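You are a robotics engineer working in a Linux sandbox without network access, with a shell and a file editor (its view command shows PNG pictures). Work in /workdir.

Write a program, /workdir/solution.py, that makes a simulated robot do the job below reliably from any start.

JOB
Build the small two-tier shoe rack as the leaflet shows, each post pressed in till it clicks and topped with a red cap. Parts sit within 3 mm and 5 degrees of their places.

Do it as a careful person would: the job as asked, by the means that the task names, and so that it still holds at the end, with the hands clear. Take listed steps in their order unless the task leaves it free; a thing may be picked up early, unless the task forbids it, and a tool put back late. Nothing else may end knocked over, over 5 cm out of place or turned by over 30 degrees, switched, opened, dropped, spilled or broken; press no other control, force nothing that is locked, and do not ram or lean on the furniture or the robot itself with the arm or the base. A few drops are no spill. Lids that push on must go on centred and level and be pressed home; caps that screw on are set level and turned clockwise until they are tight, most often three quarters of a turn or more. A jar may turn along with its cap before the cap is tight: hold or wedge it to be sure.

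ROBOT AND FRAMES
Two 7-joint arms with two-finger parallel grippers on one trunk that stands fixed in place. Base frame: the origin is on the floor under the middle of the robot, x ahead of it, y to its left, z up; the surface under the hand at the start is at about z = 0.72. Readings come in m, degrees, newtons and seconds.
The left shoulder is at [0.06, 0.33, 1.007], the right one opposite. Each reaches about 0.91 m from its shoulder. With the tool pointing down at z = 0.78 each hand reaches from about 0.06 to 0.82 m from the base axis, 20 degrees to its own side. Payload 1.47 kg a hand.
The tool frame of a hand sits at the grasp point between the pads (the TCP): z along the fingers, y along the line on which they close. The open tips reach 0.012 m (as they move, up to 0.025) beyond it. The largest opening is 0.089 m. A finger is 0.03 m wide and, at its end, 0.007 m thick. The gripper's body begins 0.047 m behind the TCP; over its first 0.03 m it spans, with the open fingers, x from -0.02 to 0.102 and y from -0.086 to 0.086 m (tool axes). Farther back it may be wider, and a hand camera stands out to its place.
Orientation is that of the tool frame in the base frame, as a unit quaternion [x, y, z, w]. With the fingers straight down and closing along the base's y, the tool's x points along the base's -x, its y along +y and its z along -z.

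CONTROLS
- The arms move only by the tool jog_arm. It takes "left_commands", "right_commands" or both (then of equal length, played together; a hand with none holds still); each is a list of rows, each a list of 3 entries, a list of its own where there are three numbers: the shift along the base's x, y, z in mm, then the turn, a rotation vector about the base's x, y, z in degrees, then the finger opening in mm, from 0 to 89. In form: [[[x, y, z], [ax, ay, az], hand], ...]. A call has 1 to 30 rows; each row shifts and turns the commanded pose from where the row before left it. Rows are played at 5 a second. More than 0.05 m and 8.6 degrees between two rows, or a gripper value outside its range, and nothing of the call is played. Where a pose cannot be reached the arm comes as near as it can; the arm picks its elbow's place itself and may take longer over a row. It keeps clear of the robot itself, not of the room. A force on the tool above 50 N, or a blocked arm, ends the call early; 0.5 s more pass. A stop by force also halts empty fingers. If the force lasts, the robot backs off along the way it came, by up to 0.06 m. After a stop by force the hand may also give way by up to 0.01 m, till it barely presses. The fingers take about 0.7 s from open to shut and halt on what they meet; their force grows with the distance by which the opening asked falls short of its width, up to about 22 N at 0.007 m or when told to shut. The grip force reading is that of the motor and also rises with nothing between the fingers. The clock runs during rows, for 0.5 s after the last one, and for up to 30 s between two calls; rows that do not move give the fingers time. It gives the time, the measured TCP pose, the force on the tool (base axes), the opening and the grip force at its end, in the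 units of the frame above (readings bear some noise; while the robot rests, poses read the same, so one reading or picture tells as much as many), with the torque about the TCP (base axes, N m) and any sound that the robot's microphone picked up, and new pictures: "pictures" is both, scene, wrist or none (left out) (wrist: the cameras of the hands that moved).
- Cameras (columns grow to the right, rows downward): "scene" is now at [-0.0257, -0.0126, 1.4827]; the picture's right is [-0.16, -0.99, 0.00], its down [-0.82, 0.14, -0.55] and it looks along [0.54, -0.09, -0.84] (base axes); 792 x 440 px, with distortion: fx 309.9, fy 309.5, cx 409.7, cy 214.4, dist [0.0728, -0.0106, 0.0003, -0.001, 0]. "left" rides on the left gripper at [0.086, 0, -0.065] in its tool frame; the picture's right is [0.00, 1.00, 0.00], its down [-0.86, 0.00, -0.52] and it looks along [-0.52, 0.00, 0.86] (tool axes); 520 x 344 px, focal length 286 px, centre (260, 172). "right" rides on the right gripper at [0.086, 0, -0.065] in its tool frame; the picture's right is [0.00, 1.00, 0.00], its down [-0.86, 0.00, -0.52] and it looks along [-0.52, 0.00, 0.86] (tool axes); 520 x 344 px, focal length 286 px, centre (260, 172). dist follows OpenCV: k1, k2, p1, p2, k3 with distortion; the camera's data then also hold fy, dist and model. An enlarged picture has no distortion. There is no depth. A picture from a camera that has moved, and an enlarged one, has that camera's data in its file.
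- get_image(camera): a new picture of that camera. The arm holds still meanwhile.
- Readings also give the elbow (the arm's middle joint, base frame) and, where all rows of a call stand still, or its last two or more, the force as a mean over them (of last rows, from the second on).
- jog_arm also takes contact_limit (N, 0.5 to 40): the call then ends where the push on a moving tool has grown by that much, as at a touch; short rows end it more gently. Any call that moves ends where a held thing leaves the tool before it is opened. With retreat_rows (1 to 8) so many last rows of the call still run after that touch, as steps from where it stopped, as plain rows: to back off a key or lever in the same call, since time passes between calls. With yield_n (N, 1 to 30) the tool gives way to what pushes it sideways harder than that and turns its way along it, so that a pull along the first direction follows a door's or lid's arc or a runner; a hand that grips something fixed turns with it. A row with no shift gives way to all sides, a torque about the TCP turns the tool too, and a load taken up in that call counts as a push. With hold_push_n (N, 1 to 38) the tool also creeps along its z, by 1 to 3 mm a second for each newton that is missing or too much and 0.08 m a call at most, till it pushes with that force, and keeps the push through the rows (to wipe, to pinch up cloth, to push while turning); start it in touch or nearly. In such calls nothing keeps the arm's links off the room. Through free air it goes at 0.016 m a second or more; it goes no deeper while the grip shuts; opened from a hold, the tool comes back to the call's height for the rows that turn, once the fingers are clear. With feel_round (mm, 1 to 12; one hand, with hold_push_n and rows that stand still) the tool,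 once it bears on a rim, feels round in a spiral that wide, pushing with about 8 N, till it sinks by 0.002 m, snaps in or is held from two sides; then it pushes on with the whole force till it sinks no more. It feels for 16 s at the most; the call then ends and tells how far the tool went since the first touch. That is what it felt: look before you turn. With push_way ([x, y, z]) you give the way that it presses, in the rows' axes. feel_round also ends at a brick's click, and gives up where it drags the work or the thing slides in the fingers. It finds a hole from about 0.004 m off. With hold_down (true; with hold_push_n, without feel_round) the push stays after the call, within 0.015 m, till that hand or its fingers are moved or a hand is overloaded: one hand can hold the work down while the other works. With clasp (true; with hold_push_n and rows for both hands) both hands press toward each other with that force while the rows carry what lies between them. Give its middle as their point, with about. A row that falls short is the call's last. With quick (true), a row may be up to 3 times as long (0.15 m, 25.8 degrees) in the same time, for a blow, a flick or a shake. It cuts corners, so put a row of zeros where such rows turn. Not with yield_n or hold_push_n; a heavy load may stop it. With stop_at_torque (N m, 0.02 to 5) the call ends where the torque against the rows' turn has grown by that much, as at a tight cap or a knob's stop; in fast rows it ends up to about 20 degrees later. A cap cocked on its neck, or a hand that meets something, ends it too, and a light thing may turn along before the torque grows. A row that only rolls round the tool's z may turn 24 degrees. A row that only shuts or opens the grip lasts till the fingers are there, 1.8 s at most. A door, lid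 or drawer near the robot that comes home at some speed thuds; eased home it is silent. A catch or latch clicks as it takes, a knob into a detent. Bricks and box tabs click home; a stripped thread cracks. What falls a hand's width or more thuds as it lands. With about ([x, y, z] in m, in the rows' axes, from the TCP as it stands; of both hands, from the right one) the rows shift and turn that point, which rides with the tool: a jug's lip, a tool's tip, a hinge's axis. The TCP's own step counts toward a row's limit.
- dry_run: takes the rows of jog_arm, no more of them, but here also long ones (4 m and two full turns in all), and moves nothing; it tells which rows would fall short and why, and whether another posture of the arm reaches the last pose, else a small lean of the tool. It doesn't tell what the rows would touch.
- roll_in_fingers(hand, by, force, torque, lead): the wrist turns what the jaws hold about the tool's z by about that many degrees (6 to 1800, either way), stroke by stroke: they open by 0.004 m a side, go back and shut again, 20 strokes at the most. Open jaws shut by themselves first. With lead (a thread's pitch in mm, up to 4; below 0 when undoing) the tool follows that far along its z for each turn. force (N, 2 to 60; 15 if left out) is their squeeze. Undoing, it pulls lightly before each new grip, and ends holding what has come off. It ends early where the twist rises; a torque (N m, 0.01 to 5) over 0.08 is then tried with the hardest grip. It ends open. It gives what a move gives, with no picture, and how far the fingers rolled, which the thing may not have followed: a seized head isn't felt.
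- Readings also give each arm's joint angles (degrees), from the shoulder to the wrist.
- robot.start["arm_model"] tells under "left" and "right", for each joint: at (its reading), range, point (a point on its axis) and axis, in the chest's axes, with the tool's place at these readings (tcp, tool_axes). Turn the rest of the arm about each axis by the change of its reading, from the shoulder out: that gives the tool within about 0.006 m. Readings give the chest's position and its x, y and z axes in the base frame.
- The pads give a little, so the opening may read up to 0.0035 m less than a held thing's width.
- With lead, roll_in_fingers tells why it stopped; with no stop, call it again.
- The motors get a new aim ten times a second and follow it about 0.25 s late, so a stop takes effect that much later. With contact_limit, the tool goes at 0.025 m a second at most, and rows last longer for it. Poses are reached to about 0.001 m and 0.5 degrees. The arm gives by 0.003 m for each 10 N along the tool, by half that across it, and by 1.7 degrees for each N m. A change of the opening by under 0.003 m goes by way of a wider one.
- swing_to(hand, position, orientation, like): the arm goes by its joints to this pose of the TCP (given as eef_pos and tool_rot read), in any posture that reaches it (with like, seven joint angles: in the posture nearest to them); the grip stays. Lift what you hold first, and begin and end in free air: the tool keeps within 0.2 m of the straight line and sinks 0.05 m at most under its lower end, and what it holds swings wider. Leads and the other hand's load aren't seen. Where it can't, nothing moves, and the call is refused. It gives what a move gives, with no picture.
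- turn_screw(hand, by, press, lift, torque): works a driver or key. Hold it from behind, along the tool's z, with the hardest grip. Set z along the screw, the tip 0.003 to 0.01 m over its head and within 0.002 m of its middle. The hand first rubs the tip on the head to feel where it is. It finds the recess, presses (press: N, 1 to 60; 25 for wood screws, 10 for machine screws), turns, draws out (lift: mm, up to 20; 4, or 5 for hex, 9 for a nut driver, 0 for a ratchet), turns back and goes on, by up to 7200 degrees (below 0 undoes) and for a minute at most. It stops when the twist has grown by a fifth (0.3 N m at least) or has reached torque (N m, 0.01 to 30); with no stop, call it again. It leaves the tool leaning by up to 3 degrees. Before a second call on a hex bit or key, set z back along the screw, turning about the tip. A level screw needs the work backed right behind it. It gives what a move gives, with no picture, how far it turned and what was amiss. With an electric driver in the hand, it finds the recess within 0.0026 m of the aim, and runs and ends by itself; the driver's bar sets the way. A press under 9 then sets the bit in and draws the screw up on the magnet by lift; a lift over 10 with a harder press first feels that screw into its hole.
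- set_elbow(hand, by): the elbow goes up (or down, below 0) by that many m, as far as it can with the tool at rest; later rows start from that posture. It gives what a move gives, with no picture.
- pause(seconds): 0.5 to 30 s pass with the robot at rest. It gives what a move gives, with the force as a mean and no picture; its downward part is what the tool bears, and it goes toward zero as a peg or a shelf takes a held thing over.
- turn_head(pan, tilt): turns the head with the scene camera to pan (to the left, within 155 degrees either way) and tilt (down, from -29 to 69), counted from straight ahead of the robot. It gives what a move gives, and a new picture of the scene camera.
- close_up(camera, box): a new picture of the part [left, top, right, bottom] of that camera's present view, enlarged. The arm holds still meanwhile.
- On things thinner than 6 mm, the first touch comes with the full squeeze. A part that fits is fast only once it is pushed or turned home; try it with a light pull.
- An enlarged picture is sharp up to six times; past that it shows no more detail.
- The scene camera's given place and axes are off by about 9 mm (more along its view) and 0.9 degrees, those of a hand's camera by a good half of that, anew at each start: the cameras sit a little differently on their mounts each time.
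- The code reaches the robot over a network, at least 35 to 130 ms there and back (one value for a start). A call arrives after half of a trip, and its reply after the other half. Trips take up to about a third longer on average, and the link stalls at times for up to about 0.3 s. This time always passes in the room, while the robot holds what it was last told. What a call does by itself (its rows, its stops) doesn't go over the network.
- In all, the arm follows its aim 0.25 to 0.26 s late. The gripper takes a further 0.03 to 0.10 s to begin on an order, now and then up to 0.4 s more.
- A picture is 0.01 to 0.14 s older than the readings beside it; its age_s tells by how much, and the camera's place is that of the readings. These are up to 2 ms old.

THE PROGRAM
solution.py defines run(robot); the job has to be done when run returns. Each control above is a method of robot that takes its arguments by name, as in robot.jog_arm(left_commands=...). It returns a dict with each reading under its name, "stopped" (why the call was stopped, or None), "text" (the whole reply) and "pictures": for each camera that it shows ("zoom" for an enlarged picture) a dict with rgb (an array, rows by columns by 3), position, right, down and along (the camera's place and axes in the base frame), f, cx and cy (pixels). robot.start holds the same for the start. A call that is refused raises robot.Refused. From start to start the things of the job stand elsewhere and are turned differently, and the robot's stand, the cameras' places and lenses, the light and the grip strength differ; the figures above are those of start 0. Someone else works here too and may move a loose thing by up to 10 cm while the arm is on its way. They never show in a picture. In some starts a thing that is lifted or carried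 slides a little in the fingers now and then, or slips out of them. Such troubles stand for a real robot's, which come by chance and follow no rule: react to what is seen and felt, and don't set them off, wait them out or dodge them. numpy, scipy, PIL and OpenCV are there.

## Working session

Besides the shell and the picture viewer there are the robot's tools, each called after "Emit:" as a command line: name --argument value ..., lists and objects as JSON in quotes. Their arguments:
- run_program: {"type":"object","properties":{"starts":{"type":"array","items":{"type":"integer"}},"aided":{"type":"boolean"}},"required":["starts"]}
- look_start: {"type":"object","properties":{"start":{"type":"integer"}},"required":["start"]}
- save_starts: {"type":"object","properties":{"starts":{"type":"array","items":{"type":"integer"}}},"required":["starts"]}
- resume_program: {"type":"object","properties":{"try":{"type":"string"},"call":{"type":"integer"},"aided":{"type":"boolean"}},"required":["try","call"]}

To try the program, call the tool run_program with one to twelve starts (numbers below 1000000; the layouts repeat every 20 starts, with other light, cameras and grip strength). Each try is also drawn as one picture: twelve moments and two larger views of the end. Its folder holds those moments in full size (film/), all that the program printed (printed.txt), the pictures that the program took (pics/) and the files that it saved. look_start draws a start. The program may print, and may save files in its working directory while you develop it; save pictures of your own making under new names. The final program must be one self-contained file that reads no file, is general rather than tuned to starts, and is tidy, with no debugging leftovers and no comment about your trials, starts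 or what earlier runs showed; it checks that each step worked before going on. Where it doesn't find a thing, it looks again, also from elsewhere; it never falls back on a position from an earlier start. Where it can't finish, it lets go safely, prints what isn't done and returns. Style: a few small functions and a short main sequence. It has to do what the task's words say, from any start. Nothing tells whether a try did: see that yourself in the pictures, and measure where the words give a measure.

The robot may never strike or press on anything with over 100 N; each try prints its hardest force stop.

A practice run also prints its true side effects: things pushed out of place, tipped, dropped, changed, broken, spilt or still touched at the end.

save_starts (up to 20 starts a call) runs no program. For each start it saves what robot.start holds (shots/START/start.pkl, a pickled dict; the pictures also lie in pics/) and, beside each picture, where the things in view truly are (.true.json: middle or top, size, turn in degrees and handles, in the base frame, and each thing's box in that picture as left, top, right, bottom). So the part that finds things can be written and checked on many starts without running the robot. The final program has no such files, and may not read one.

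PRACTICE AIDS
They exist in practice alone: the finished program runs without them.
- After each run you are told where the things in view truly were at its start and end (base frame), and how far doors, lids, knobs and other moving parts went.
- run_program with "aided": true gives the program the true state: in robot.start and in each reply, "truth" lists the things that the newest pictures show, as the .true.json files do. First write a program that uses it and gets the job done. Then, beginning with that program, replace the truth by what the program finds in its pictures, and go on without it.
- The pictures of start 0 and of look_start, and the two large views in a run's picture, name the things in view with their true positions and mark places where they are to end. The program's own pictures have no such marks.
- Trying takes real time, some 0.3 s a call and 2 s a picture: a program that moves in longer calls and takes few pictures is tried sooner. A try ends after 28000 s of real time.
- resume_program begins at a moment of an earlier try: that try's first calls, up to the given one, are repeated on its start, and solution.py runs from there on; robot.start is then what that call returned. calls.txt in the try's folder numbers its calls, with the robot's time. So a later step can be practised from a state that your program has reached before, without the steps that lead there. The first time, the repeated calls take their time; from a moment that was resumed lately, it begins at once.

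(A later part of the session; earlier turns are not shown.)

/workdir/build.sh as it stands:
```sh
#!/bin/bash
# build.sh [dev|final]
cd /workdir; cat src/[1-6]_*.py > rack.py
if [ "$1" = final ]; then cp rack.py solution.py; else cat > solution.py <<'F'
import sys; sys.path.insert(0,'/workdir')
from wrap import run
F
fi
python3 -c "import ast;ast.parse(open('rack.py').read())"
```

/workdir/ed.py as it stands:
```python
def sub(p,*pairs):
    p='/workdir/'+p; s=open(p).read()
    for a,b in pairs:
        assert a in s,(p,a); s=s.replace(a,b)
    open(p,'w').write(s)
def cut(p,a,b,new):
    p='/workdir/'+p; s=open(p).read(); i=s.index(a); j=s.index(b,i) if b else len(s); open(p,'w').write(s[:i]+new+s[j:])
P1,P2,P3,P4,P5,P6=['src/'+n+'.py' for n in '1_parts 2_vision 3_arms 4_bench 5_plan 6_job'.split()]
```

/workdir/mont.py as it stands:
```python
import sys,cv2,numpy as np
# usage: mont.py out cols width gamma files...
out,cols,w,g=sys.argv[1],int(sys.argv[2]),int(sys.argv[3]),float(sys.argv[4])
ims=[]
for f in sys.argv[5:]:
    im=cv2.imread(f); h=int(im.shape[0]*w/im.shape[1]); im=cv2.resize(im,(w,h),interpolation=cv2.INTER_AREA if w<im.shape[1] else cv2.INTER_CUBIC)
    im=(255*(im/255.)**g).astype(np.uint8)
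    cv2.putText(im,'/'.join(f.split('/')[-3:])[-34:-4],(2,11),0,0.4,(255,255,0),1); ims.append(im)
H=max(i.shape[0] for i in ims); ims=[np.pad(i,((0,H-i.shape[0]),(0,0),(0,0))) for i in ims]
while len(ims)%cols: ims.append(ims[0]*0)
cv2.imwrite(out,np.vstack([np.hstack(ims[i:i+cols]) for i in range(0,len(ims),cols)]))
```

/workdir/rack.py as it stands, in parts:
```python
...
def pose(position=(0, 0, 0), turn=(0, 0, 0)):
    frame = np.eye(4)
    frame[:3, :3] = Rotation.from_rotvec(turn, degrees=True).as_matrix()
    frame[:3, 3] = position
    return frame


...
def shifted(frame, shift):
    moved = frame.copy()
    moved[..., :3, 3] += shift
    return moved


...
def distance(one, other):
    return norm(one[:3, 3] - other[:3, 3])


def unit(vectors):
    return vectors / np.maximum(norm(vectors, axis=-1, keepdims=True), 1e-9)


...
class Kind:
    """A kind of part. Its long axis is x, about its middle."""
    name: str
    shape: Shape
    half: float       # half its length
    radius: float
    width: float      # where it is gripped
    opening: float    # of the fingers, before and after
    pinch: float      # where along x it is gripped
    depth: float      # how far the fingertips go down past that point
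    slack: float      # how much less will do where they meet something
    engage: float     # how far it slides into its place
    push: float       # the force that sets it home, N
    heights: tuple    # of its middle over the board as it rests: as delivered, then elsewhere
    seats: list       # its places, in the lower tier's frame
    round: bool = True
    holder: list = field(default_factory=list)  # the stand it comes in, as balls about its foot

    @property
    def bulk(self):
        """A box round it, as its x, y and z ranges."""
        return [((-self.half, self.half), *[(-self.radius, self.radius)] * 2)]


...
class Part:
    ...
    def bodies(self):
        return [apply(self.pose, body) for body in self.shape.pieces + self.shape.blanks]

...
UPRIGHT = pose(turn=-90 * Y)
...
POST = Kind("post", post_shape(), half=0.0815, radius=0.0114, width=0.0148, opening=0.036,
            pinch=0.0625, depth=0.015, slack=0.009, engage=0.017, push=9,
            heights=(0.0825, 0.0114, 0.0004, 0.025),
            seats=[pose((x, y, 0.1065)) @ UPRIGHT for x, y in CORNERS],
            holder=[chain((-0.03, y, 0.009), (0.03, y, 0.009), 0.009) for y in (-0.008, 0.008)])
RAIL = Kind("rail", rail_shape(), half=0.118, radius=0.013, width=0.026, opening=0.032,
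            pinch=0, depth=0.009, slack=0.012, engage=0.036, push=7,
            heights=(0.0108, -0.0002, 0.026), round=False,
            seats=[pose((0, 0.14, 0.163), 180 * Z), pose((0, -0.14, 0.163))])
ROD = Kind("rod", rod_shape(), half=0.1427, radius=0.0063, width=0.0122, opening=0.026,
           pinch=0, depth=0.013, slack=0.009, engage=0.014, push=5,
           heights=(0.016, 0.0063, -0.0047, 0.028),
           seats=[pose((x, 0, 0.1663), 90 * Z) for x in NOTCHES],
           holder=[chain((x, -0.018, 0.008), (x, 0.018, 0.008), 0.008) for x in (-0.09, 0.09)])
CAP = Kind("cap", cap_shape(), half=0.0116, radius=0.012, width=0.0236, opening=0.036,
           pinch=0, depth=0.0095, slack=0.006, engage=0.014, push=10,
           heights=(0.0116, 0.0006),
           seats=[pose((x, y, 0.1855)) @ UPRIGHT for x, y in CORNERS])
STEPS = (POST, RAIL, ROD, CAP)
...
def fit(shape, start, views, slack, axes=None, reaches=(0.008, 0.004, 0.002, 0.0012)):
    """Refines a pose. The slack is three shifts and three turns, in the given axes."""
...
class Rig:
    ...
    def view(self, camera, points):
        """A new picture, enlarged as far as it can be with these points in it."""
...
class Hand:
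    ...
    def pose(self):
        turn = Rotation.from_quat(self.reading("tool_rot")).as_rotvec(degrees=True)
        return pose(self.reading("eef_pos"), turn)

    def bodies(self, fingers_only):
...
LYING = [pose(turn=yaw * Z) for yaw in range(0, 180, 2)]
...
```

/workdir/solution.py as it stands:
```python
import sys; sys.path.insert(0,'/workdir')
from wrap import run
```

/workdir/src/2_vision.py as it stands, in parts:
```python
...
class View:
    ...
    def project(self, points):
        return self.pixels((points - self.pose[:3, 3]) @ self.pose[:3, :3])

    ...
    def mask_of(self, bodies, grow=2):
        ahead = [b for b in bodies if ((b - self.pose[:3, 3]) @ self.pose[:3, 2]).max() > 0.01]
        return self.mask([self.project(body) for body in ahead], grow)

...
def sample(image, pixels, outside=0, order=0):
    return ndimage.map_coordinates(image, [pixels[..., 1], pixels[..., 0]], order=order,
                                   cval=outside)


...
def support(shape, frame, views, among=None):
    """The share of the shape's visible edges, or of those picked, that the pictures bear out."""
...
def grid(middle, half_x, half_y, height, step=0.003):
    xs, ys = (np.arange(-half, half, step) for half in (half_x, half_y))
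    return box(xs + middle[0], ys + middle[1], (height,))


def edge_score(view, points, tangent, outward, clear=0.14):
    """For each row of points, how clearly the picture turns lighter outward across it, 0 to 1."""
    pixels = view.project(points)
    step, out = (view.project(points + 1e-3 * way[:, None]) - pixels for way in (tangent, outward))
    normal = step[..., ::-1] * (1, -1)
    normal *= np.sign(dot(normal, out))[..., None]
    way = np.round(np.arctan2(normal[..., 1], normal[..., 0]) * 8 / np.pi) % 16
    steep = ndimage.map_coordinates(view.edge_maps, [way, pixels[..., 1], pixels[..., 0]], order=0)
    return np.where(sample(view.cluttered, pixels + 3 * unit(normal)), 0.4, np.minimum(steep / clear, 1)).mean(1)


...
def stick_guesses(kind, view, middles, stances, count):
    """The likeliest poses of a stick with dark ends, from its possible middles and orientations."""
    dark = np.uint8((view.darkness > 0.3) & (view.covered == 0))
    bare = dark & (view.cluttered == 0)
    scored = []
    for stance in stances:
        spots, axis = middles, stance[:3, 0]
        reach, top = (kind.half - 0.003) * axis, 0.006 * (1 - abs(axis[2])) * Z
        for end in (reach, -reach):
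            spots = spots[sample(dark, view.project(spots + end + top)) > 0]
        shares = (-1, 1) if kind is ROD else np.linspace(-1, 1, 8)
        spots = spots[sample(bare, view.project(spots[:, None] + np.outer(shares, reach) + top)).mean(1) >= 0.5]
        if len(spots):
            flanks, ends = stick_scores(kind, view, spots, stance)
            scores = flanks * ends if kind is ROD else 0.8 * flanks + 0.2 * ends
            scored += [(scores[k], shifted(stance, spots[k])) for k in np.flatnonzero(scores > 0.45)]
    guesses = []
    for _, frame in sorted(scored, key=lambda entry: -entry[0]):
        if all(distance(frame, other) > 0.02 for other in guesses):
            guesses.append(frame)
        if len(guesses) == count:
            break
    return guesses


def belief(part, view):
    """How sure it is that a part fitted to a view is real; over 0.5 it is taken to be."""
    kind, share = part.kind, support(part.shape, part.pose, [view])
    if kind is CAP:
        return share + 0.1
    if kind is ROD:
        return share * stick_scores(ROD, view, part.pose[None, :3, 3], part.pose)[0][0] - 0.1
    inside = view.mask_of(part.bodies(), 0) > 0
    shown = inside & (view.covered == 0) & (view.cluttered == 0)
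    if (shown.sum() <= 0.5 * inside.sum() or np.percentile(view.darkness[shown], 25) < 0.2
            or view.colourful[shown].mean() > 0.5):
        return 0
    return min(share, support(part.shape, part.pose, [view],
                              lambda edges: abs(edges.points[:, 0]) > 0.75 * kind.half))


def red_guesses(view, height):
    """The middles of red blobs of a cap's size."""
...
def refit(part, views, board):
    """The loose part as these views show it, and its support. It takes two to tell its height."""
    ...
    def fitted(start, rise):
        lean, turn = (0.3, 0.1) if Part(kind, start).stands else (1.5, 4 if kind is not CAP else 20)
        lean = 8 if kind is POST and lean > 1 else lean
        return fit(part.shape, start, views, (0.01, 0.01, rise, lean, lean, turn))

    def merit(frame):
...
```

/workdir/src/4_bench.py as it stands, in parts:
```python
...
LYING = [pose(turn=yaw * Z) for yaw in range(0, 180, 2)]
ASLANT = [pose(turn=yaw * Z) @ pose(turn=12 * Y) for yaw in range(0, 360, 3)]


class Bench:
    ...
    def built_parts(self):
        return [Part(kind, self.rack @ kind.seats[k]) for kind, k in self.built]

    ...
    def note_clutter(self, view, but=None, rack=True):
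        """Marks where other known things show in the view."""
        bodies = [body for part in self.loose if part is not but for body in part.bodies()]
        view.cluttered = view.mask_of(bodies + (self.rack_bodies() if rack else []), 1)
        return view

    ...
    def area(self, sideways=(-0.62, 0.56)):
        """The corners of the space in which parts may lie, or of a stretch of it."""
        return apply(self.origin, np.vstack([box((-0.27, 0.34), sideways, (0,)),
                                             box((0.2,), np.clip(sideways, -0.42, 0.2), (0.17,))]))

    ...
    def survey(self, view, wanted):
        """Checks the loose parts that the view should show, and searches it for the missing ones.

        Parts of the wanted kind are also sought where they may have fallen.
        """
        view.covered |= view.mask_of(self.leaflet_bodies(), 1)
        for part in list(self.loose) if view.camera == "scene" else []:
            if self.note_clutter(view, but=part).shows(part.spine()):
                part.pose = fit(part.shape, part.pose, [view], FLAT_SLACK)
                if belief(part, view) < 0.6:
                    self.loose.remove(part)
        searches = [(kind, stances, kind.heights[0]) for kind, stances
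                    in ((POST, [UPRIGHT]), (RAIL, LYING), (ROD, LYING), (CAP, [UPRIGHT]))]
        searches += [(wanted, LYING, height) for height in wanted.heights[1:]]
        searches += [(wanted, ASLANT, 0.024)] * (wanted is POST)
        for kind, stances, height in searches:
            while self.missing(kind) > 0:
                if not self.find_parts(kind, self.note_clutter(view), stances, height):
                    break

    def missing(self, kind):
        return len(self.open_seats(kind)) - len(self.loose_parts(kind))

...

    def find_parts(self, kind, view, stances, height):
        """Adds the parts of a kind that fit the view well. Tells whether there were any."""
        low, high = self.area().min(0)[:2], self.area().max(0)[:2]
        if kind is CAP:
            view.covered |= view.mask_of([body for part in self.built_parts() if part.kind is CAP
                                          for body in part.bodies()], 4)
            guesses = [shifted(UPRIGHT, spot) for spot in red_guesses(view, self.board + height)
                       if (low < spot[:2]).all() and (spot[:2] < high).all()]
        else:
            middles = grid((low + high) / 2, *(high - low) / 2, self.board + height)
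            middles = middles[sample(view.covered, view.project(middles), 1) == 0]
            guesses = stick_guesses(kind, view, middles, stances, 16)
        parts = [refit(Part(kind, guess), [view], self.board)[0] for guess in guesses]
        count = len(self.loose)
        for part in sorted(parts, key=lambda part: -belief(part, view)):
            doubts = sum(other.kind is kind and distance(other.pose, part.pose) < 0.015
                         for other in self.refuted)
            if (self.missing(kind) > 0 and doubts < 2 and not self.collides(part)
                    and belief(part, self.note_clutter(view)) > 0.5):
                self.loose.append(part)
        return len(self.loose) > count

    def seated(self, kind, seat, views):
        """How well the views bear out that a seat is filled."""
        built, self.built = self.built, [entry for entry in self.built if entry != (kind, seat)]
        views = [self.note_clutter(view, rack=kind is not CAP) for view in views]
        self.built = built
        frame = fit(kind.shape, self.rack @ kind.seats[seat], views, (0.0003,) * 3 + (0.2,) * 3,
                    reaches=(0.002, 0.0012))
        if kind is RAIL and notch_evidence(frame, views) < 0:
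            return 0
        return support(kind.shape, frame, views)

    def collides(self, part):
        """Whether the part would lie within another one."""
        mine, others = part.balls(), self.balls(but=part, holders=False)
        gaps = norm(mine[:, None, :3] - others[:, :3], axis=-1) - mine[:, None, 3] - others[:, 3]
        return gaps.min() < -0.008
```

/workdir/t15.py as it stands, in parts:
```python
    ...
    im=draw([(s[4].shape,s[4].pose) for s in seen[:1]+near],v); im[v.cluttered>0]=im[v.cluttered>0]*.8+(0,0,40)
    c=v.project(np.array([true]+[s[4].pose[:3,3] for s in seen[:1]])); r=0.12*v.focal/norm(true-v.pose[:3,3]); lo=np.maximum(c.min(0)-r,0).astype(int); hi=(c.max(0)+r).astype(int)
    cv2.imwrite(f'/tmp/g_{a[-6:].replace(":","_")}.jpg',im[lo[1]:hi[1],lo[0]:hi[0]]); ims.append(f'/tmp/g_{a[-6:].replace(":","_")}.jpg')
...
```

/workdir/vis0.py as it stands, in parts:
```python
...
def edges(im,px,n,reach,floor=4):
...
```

View /workdir/m.jpg

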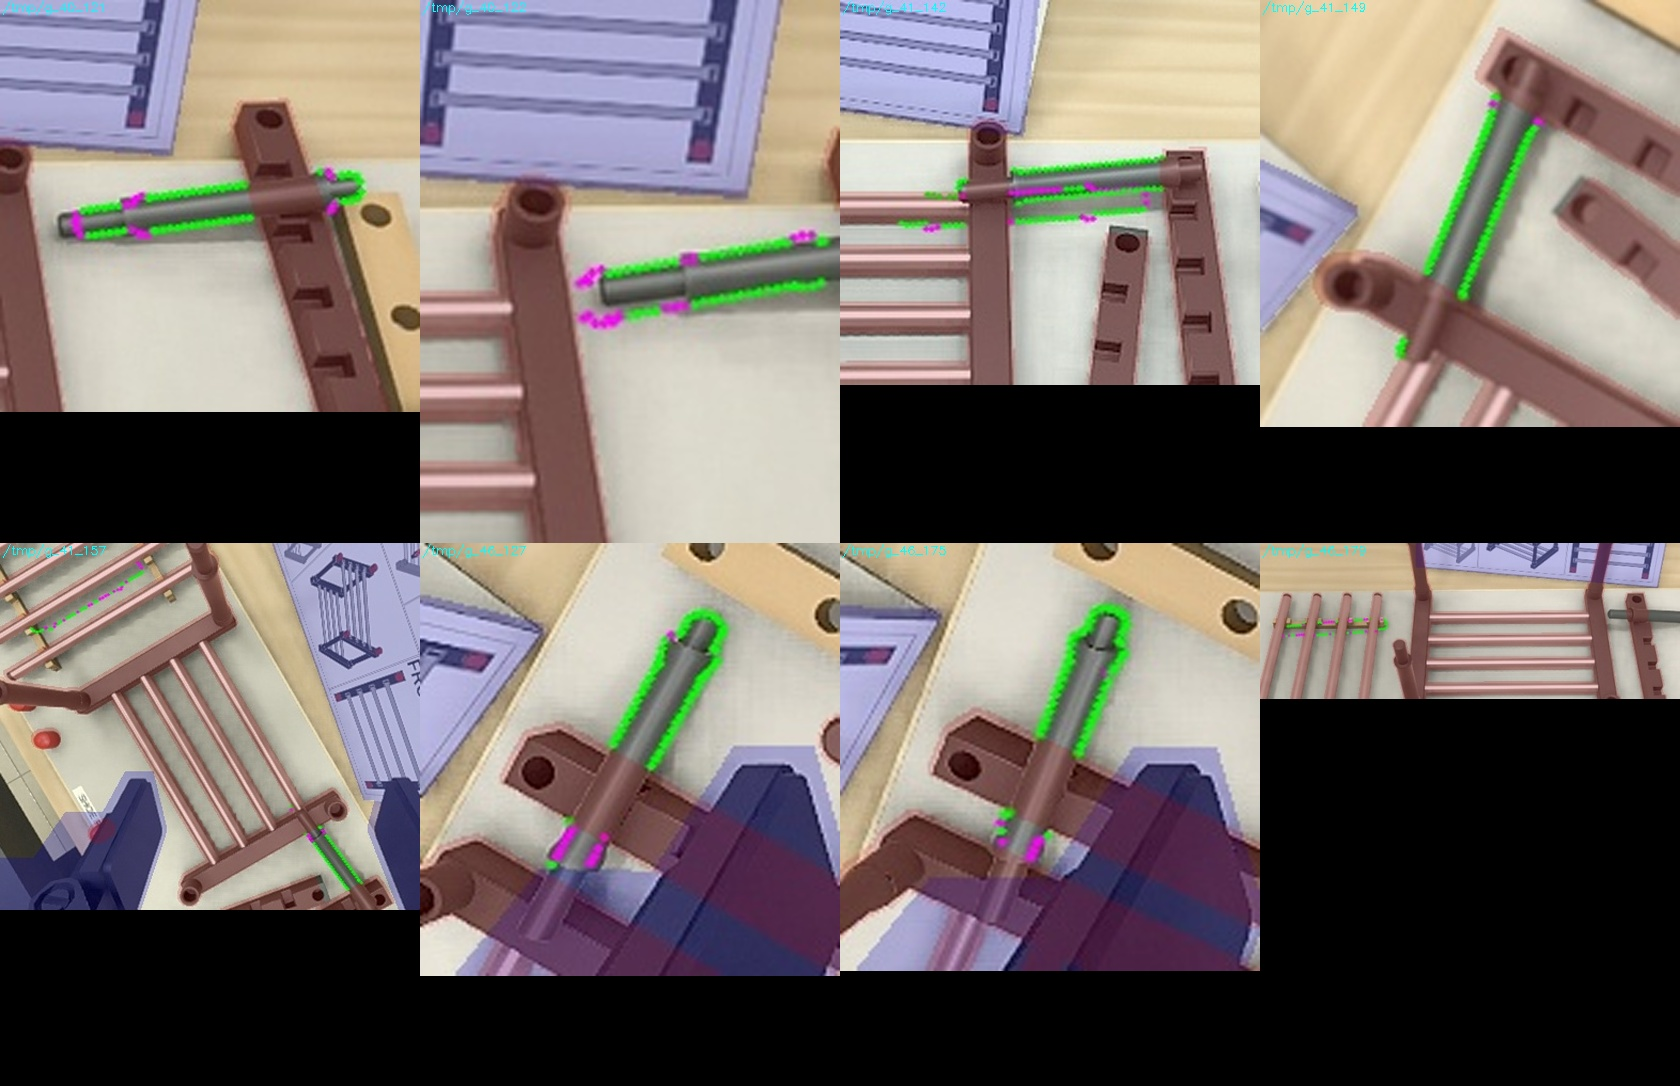

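```bash
cd /workdir && ./lg.sh 021_start40 170 260 30; ./lg.sh 021_start43 120 260 40; ./lg.sh 021_start57 55 130 25
```

```text
== runs/021_start40
172 267 short right [1.2,-1.5,-4.3] 0.3 J[-9,-55,6,157,-22,62,63]
175 271 survey right +post[551,-290] missing [0,0,0,0]
179 278 PICK post 3 right 1.90 [553,-280,756] az90.7 el-12 yaw91 tilt-0 via [431,-240,743] az-179.5 el0 look 0.93 err[0.6,-1.6,1.2] t102
190 297 picked last 0.96 0.0191
191 300 ! jog_arm heard: thud
192 302 ! jog_arm heard: thud | stopped in row 3 (right hand): the held thing left the tool; the commanded pose is now the measured one
192 302 short right [0.3,1.5,171.9] 0.4 J[-1,-10,13,129,5,73,10]
195 304 SETBACK the hand did not get where it should
197 310 SETBACK a post is not in the fingers
199 313 review po0.04
200 313 survey scene +cap[289,-262] -cap[298,-252] missing [1,0,0,0]
202 321 short right [-1.8,-0.7,-3.6] 0.4 J[-19,-58,14,157,-13,61,56]
204 325 short right [0.5,1.0,5.4] 0.4 J[-31,-12,28,124,-25,52,70]
209 333 survey right +post[547,-75] missing [0,0,0,0]
213 343 SETBACK a post is not where it was
213 343 post 3 right 2.83 [547,-75,757] az90.6 el-1 yaw91 tilt-0 via [414,-240,743] az-179.5 el0 look 0.03 err[-28.7,93.7,-81.5]
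216 350 review po0.03
219 359 short right [0.5,3.4,3.2] 0.2 J[-17,-57,13,156,-14,62,57]
223 367 short right [1.5,-5.0,-1.9] 0.4 J[-14,-38,24,138,0,79,94]
225 371 short right [-4.5,1.2,1.4] 0.3 J[-12,18,46,91,-37,95,128]
234 391 short left [-1.6,-3.7,0.9] 0.1 J[4,44,48,54,-42,121,157]
237 396 survey left +post[438,240] missing [0,0,0,0]
243 419 SETBACK a post is not where it was
243 419 post 3 left 5.46 [438,240,732] az0.4 el0 yaw0 tilt44 look 0.27 err[73.6,129.9,-106.1]
246 425 review po0.01
250 432 survey right +post[405,-390] missing [0,0,0,0]
250 432 SETBACK no post was found that can be taken
252 436 review po0.01
253 436 survey scene -post[410,-387] missing [1,0,0,0]
== runs/021_start43
120 186 DROP post 2 1.0 [79.2,-342.7,238.1]
120 186 SETBACK a post is not in the fingers
121 190 short right [1.0,-4.8,-1.8] 0.4 J[-12,-32,-35,127,-18,81,20]
122 190 review po0.05
123 190 survey scene +post[621,-364] -rod[699,-544] missing [0,0,1,0]
123 190 true [159.0,-390.0,11.8]y-132t101
124 190 survey scene +rod[440,287] missing [0,0,0,0]
128 200 PICK post 2 right 0.65 [410,-325,814] el90 yaw255 tilt-0 look 0.97 err[0.3,-0.3,0.7]
137 216 picked last 0.98 0.0149
138 219 short right [-2.6,0.9,-3.1] 0.3 J[44,21,-20,91,8,69,-38]
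141 219 held 1.00 0.94 slid [1.0,0.3,0.0] 0.0 err[0.5,0.6,0.3] yaw240 tilt0
155 237 set True [1.4,-0.5,0.1] F[-5.5,0.3,8.7] conf 0.92 err[-0.0,0.6,-0.2] rack [-0.4,-0.6]
159 245 PICK post 3 right 2.06 [624,-367,743] az151.4 el11 yaw151 tilt-0 via [308,20,742] az-89.8 el-0 look 0.68 err[-4.5,3.3,-0.1] t101
170 264 picked last 0.65 0.0191
171 268 short right [-0.1,1.4,-5.0] 0.3 J[75,-19,-24,138,-1,51,-38]
172 270 short right [-0.3,-1.2,6.9] 0.3 J[77,6,-24,148,30,19,-64]
176 276 touch 758.7 3
183 286 PICK post 3 right 2.62 [309,25,743] az-88.3 el0 yaw272 tilt44 look 0.69 err[0.5,-0.3,-0.4] t90
194 304 picked last 0.64 0.0222
196 315 short right [3.6,3.4,0.7] 0.3 J[-1,-37,24,154,70,53,84]
199 315 held 0.65 0.86 slid [-13.4,0.4,-12.4] 0.1 err[0.1,0.1,17.7] t179 yaw75 tilt-46
205 323 touch 906.9 7
211 335 short right [-1.4,-0.5,-4.9] 0.5 J[-4,-41,14,158,63,59,80]
215 336 held 0.64 0.85 slid [-0.5,0.4,0.1] -0.6 err[0.4,0.3,18.6] t179 yaw75 tilt-46
221 345 touch 906.6 7
228 374 short right [-2.4,-1.4,-3.6] 1.0 J[-2,-41,13,158,61,59,81]
232 375 held 0.67 0.85 slid [-1.6,-0.2,0.4] -0.9 err[-0.3,-0.4,18.2] t179 yaw75 tilt-45
238 383 touch 905.2 7
245 412 short right [-2.7,0.1,-4.2] 1.3 J[0,-42,13,158,60,58,83]
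249 413 held 0.70 0.81 slid [-2.0,0.8,-1.2] -1.7 err[-0.2,-1.1,18.2] t178 yaw90 tilt-44
255 421 touch 904.2 7
== runs/021_start57
 55 117 DROP post 3 0.15 [-118.1,-299.3,241.5]
 55 117 SETBACK a post is not in the fingers
 57 123 review po0.11
 58 123 survey scene +cap[349,-126] +post[353,-211] -cap[370,-132] missing [0,0,0,0]
 58 123 true [-168.5,-231.3,12.4]y-10t90
 63 133 PICK post 0 right 2.25 [460,-325,813] el90 yaw105 tilt24 look 0.99 err[0.3,0.1,0.1]
 71 145 picked last 0.92 0.0147
 75 149 held 0.87 0.94 slid [0.5,0.8,-1.0] 0.0 err[-0.1,0.6,0.2] yaw225 tilt23
 86 166 short right [-1.1,0.2,-6.1] 0.1 J[20,43,31,69,-24,50,8]
 89 167 set True [0.3,0.0,0.9] F[-2.5,-4.1,9.5] conf 0.93 err[0.7,0.5,-0.8] rack [0.1,0.2]
 93 177 PICK post 1 right 1.04 [530,-325,813] el90 yaw180 tilt-0 look 0.98 err[0.5,0.2,0.0]
104 192 picked last 0.98 0.015
108 195 held 0.50 0.88 slid [0.6,0.5,-1.7] 0.2 err[1.1,0.3,1.1] yaw210 tilt-0
122 214 set True [0.3,0.3,1.5] F[-1.6,-4.1,10.4] conf 0.82 err[0.6,0.5,-0.8] rack [0.1,0.0]
126 223 PICK post 2 right 0.63 [601,-325,813] el90 yaw180 tilt-0 look 0.96 err[0.5,0.1,0.2]
```

```bash
cd /workdir && cat cl.py; python3 cl.py 021_start40 184 193; ls runs/021_start40 | head -40; ls runs/021_start40/v | awk -F_ '$1>=176 && $1<=204' | tr '\n' ' '
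```

```text
import pickle,sys,numpy as np
np.set_printoptions(legacy="1.25",suppress=True)
C=pickle.load(open(f'/workdir/runs/{sys.argv[1]}/calls.pkl','rb'))
for n in range(int(sys.argv[2]),int(sys.argv[3])+1):
    c=C[n]; r=c[2]
    if c[0]!='jog_arm': continue
    s=[k for k in c[1] if 'commands' in k][0].split('_')[0]
    a=[(len(v),np.round(np.sum([x[0] for x in v],0),1).tolist()) if 'commands' in k else v for k,v in c[1].items() if k!='push_way']
    print(n,str([a,np.round(np.array(r[s+'_eef_pos'])*1000,1).tolist(),r.get(s+'_contact_force'),r.get(s+'_ft_torque'),r[s+'_opening'],r.get('heard') or '']).replace(' ','')[1:-1])
184 [(1,[0.3,-0.3,-0.4])],[552.9,-258.7,790.8],[0.7,-0.4,-0.3],[-0.02,0.01,0.02],0.0358,''
185 [(1,[-0.4,0.8,-0.0])],[552.5,-257.0,790.5],[-0.1,0.2,0.3],[-0.02,0.02,-0.05],0.0358,''
187 [(11,[0.0,0.0,-30.0]),4],[553.2,-257.6,760.8],[-0.4,0.4,-0.1],[0.01,0.0,-0.02],0.0358,''
188 [(2,[0.0,0.0,0.0])],[553.2,-257.6,760.9],[0.1,0.4,-0.2],[-0.01,0.0,-0.01],0.0191,''
189 [(4,[-0.8,0.0,24.8])],[551.7,-256.7,787.3],[-0.5,1.0,-0.8],[-0.01,-0.02,0.01],0.0191,''
190 [(8,[0.7,-0.9,183.1])],[551.9,-257.8,970.6],[-0.1,-0.1,0.0],[0.01,-0.05,-0.02],0.0191,''
191 [(13,[-141.2,17.7,2.3])],[411.5,-238.2,972.5],[-0.5,0.0,-0.4],[-0.02,0.0,0.01],0.0123,'thud'
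192 [(10,[-0.8,-1.9,-195.8])],[411.0,-238.6,948.6],[-0.7,-0.4,0.1],[0.01,0.01,0.02],0.0001,'thud'
193 [(4,[-0.2,-1.1,-120.3])],[412.9,-240.1,827.8],[-0.1,-1.3,-0.6],[0.04,-0.01,0.02],0.0001,''
calls.pkl
calls.txt
dbg_034_cal0.jpg
dbg_034_cal1.jpg
dbg_034_cal10.jpg
dbg_034_cal2.jpg
dbg_034_cal3.jpg
dbg_034_cal4.jpg
dbg_034_cal5.jpg
dbg_034_cal6.jpg
dbg_034_cal7.jpg
dbg_034_cal8.jpg
dbg_034_cal9.jpg
dbg_037_survey0.jpg
dbg_038_survey0.jpg
dbg_042_look0.jpg
dbg_042_look1.jpg
dbg_049_last0.jpg
dbg_057_held0.jpg
dbg_057_held1.jpg
dbg_071_conf0.jpg
dbg_071_conf1.jpg
dbg_075_look0.jpg
dbg_075_look1.jpg
dbg_082_last0.jpg
dbg_089_fol0.jpg
dbg_089_fol1.jpg
dbg_090_held0.jpg
dbg_090_held1.jpg
dbg_104_conf0.jpg
dbg_104_conf1.jpg
dbg_104_fol0.jpg
dbg_104_fol1.jpg
dbg_108_look0.jpg
dbg_108_look1.jpg
dbg_112_last0.jpg
dbg_121_survey0.jpg
dbg_122_survey0.jpg
dbg_124_survey0.jpg
dbg_126_survey0.jpg
177_zoom.jpg 179_zoom.jpg 186_zoom.jpg 199_zoom.jpg 200_zoom.jpg 201_zoom.jpg 203_zoom.jpg 
```

```bash
cd /workdir && python3 - <<'E'
from ed import *
sub(P2,("""    return np.where(sample(view.cluttered, pixels + 3 * unit(normal)), 0.4, np.minimum(steep / clear, 1)).mean(1)
""","""    unknown = sample(view.cluttered, pixels + 3 * unit(normal))
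    return np.where(unknown, 0.4, np.minimum(steep / clear, 1)).mean(1)
"""),
("""        shares = (-1, 1) if kind is ROD else np.linspace(-1, 1, 8)
        spots = spots[sample(bare, view.project(spots[:, None] + np.outer(shares, reach) + top)).mean(1) >= 0.5]
""","""        probes = np.linspace(-reach, reach, 2 if kind is ROD else 8) + top
        spots = spots[sample(bare, view.project(spots[:, None] + probes)).mean(1) >= 0.5]
"""),
("""    return min(share, support(part.shape, part.pose, [view],
                              lambda edges: abs(edges.points[:, 0]) > 0.75 * kind.half))
""","""    ends = support(part.shape, part.pose, [view], lambda e: abs(e.points[:, 0]) > 0.75 * kind.half)
    if kind is POST and not part.stands:  # it may lie across other things, which hide its ends
        return 0.7 * share + 0.3 * ends - 0.15
    return min(share, ends)
"""),
("""        lean, turn = (0.3, 0.1) if Part(kind, start).stands else (1.5, 4 if kind is not CAP else 20)
        lean = 8 if kind is POST and lean > 1 else lean
        return fit(part.shape, start, views, (0.01, 0.01, rise, lean, lean, turn))
""","""        lean, turn = (0.3, 0.1) if Part(kind, start).stands else kind.looseness
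        return fit(part.shape, start, views, (0.01, 0.01, rise, lean, lean, turn))
"""))
sub(P1,("""    round: bool = True
""","""    looseness: tuple = (1.5, 4)  # how far it may lean and turn from a guess at how it lies
    round: bool = True
"""),
("""            heights=(0.0825, 0.0114, 0.0004, 0.025),
""","""            heights=(0.0825, 0.0114, 0.0004, 0.03), looseness=(8, 4),
"""),
("""           heights=(0.0116, 0.0006),
""","""           heights=(0.0116, 0.0006), looseness=(1.5, 20),
"""),
("heights=(0.016, 0.0063, -0.0047, 0.028)","heights=(0.016, 0.0063, -0.0047, 0.028, 0.18)"))
sub(P4,("""ASLANT = [pose(turn=yaw * Z) @ pose(turn=12 * Y) for yaw in range(0, 360, 3)]
""",""))
cut(P4,"        searches = [(kind, stances, kind.heights[0])","    def missing(",'''        for kind, stances in ((POST, [UPRIGHT]), (RAIL, LYING), (ROD, LYING), (CAP, [UPRIGHT])):
            self.find_parts(kind, view, [(stances, kind.heights[0])], fallen=False)
        rests = [(LYING, height) for height in wanted.heights[1:]]
        if wanted is not CAP:
            leans = [pose(turn=np.degrees(rise / wanted.half) * Y) for rise in (0.015, -0.015)]
            rests.append(([stance @ lean for stance in LYING for lean in leans], 0.02))
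        self.find_parts(wanted, view, rests, fallen=wanted is not CAP)

''')
cut(P4,"    def find_parts(","    def seated(",'''    def guesses(self, kind, view, stances, height):
        low, high = self.area().min(0)[:2], self.area().max(0)[:2]
        if kind is CAP:
            view.covered |= view.mask_of([body for part in self.built_parts() if part.kind is CAP
                                          for body in part.bodies()], 4)
            return [shifted(UPRIGHT, spot) for spot in red_guesses(view, self.board + height)
                    if (low < spot[:2]).all() and (spot[:2] < high).all()]
        middles = grid((low + high) / 2, *(high - low) / 2, self.board + height)
        middles = middles[sample(view.covered, view.project(middles), 1) == 0]
        return stick_guesses(kind, view, middles, stances, 16)

    def find_parts(self, kind, view, rests, fallen):
        """Adds the missing parts of a kind that fit the view well in one of these rests.

        A rest is stances and a height. One view cannot tell how high a fallen part lies.
        """
        count = None
        while self.missing(kind) > 0 and count != len(self.loose):
            count = len(self.loose)
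            self.note_clutter(view)
            parts = [refit(Part(kind, guess), [view], self.board)[0]
                     for rest in rests for guess in self.guesses(kind, view, *rest)]
            for part in sorted(parts, key=lambda part: -belief(part, view)):
                doubts = sum(other.kind is kind and distance(other.pose, part.pose) < 0.015
                             for other in self.refuted)
                if (self.missing(kind) > 0 and doubts < 2 and (fallen or not self.collides(part))
                        and belief(part, self.note_clutter(view)) > 0.5):
                    self.loose.append(part)

''')
E
./build.sh dev && time python3 ev.py post 021_start{40,41,43,46,48,57}; python3 ev.py rod 021_start57
```

```text
views 46 visible 37 hits 29 false 8 time 5.1
hit [(40,121,s,0.61),(40,124,r,0.82),(40,126,r,0.75),(40,128,r,0.81),(40,130,r,0.83),(40,170,s,0.65),(40,173,r,0.83),(40,175,r,0.77),(41,142,s,0.83),(41,149,r,0.72),(41,151,r,0.7),(41,155,l,0.84),(41,157,l,0.85),(41,211,s,0.74),(41,218,r,0.74),(41,220,r,0.74),(43,123,s,0.8),(46,124,s,0.72),(46,127,r,0.63),(46,131,r,0.83),(46,172,s,0.72),(46,175,r,0.73),(46,178,s,0.72),(46,181,r,0.64),(46,185,r,0.79),(46,187,r,0.84),(48,60,s,0.77),(48,168,s,0.73),(57,58,s,0.84)]
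missed [(41,143,s),(41,145,r),(41,212,s),(41,214,r),(46,125,s),(46,173,s),(46,179,s),(46,183,r)]
false [(40,171,s,(0.51,[65.9,-182.5,30.0])),(41,143,s,(0.54,[82.6,-185.8,20.0])),(41,145,r,(0.57,[71.1,-218.4,11.4])),(41,147,r,(0.52,[74.6,-236.6,20.0])),(41,212,s,(0.56,[-24.7,263.8,0.4])),(41,214,r,(0.76,[81.8,-218.6,20.0])),(41,216,r,(0.53,[79.2,-257.5,82.5])),(46,183,r,(0.66,[58.0,-242.9,11.4]))]
views 14 visible 6 hits 0 false 3 time 9.3
hit []
missed [(57,405,s),(57,416,l),(57,418,l),(57,420,l),(57,454,s),(57,457,s)]
false [(57,405,s,(0.56,[-49.8,11.9,28.0])),(57,418,l,(0.5,[78.1,11.6,19.9])),(57,454,s,(0.63,[-13.4,20.8,28.0]))]
real	2m1.990s
user	3m51.521s
sys	0m0.492s
```

```bash
cd /workdir && python3 t15.py rod 57:405 57:416 57:418 57:420 && python3 mont.py m.jpg 2 800 0.7 runs/021_start57/v/{405,416,418,420}_zoom.jpg
```

```text
57:405 [(0.56, 0.77, 153, False, '[470, 32, 759] az91.5 el0'), (0.3, 0.66, 9, False, '[507, 178, 751] az1.8 el-7')]
57:416 [(0.29, 0.46, 263, False, '[660, -52, 726] az90.6 el-0')]
57:418 [(0.53, 0.74, 154, True, '[474, 37, 747] az92.6 el-3'), (0.27, 0.57, 3, False, '[527, 176, 737] az0.7 el0')]
57:420 [(0.49, 0.71, 58, True, '[490, 230, 759] az177.4 el-7'), (0.44, 0.68, 10, False, '[526, 169, 726] az175.3 el2')]
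```

View /workdir/m.jpg

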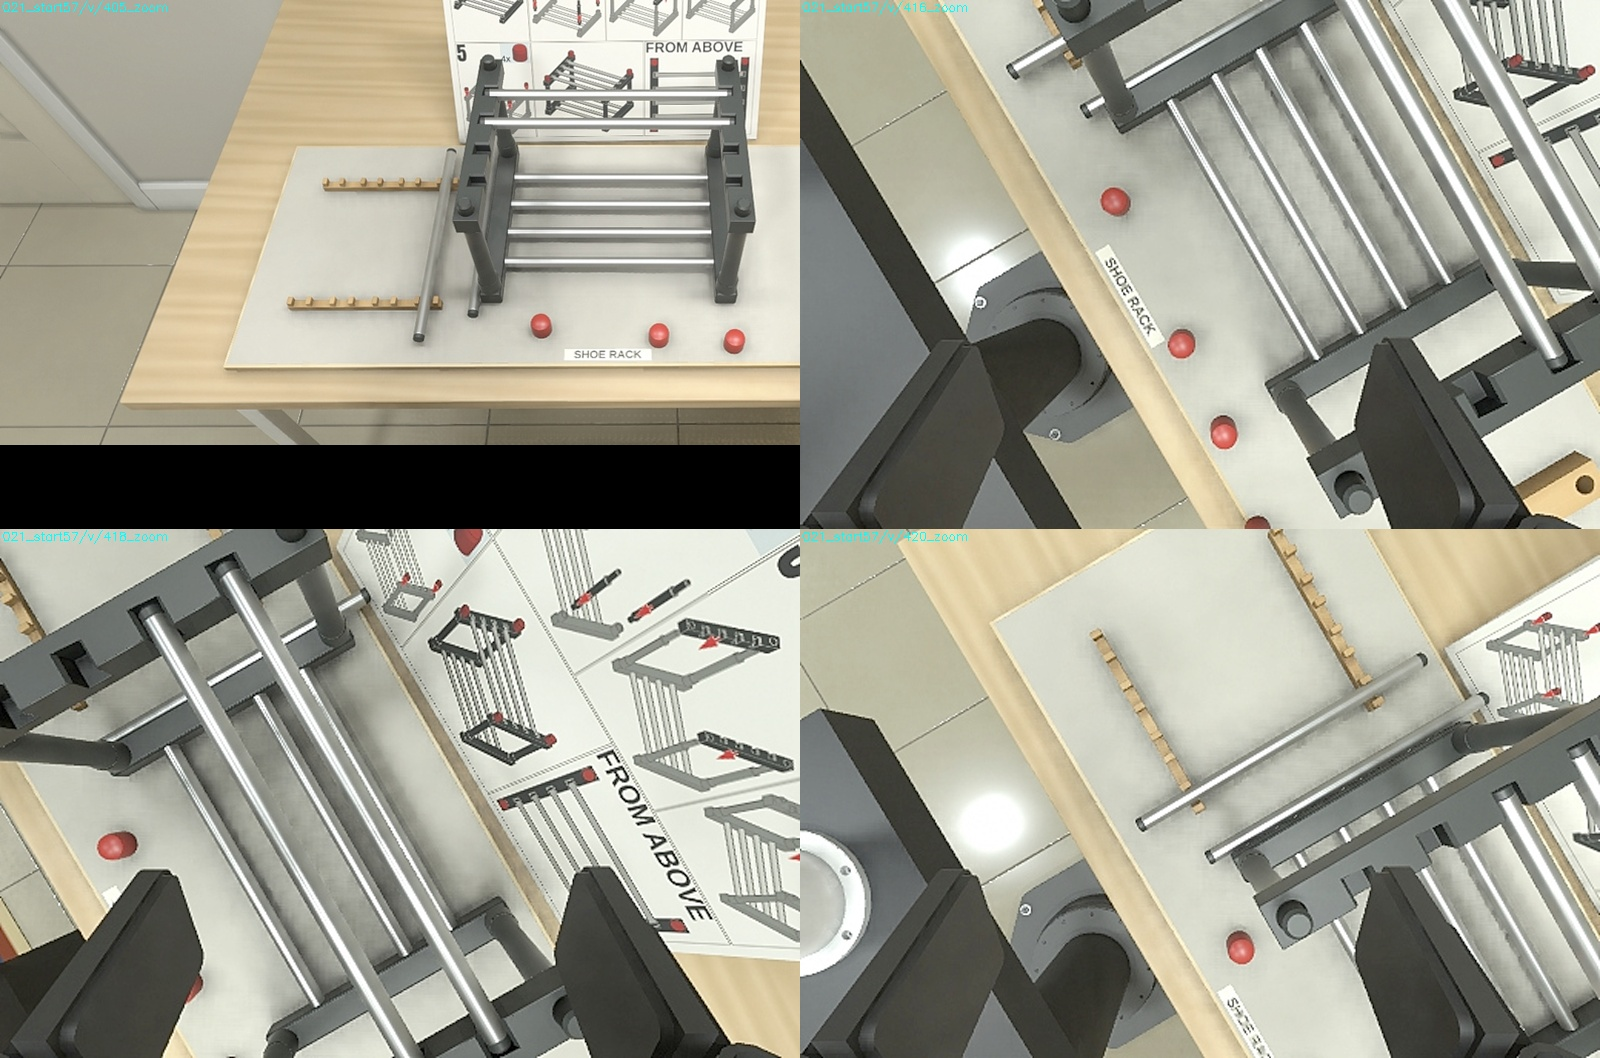

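```bash
cd /workdir && sed -i 's/r=0.12\*v.focal/r=(kind.half+.03)*v.focal/' t15.py && python3 t15.py rod 57:405 57:454 57:418 57:420 >/dev/null; python3 mont.py m.jpg 2 700 1 /tmp/g_57_{405,454,418,420}.jpg; python3 - <<'E'
import pickle,numpy as np,glob,re
for run in ('021_start52','021_start49'):
    C=pickle.load(open(f'/workdir/runs/{run}/calls.pkl','rb')); F={}
    for c in C[1:]:
        if c[0]=='close_up' and c[3] and c[3]['load']: F.setdefault(c[3]['load'][0],[]).append(last[c[3]['load'][2]+'_contact_force'][2])
        if c[0]=='jog_arm' and c[2]: last=c[2]
    print({k:(round(np.mean(v),2),len(v)) for k,v in F.items()})
E
```

```text
{'post': (np.float64(-0.42), 12), 'rail': (np.float64(-0.6), 6), 'rod': (np.float64(-0.55), 8), 'cap': (np.float64(0.1), 18)}
{'post': (np.float64(-0.45), 12), 'rail': (np.float64(0.1), 6), 'rod': (np.float64(-0.5), 8), 'cap': (np.float64(-0.45), 12)}
```

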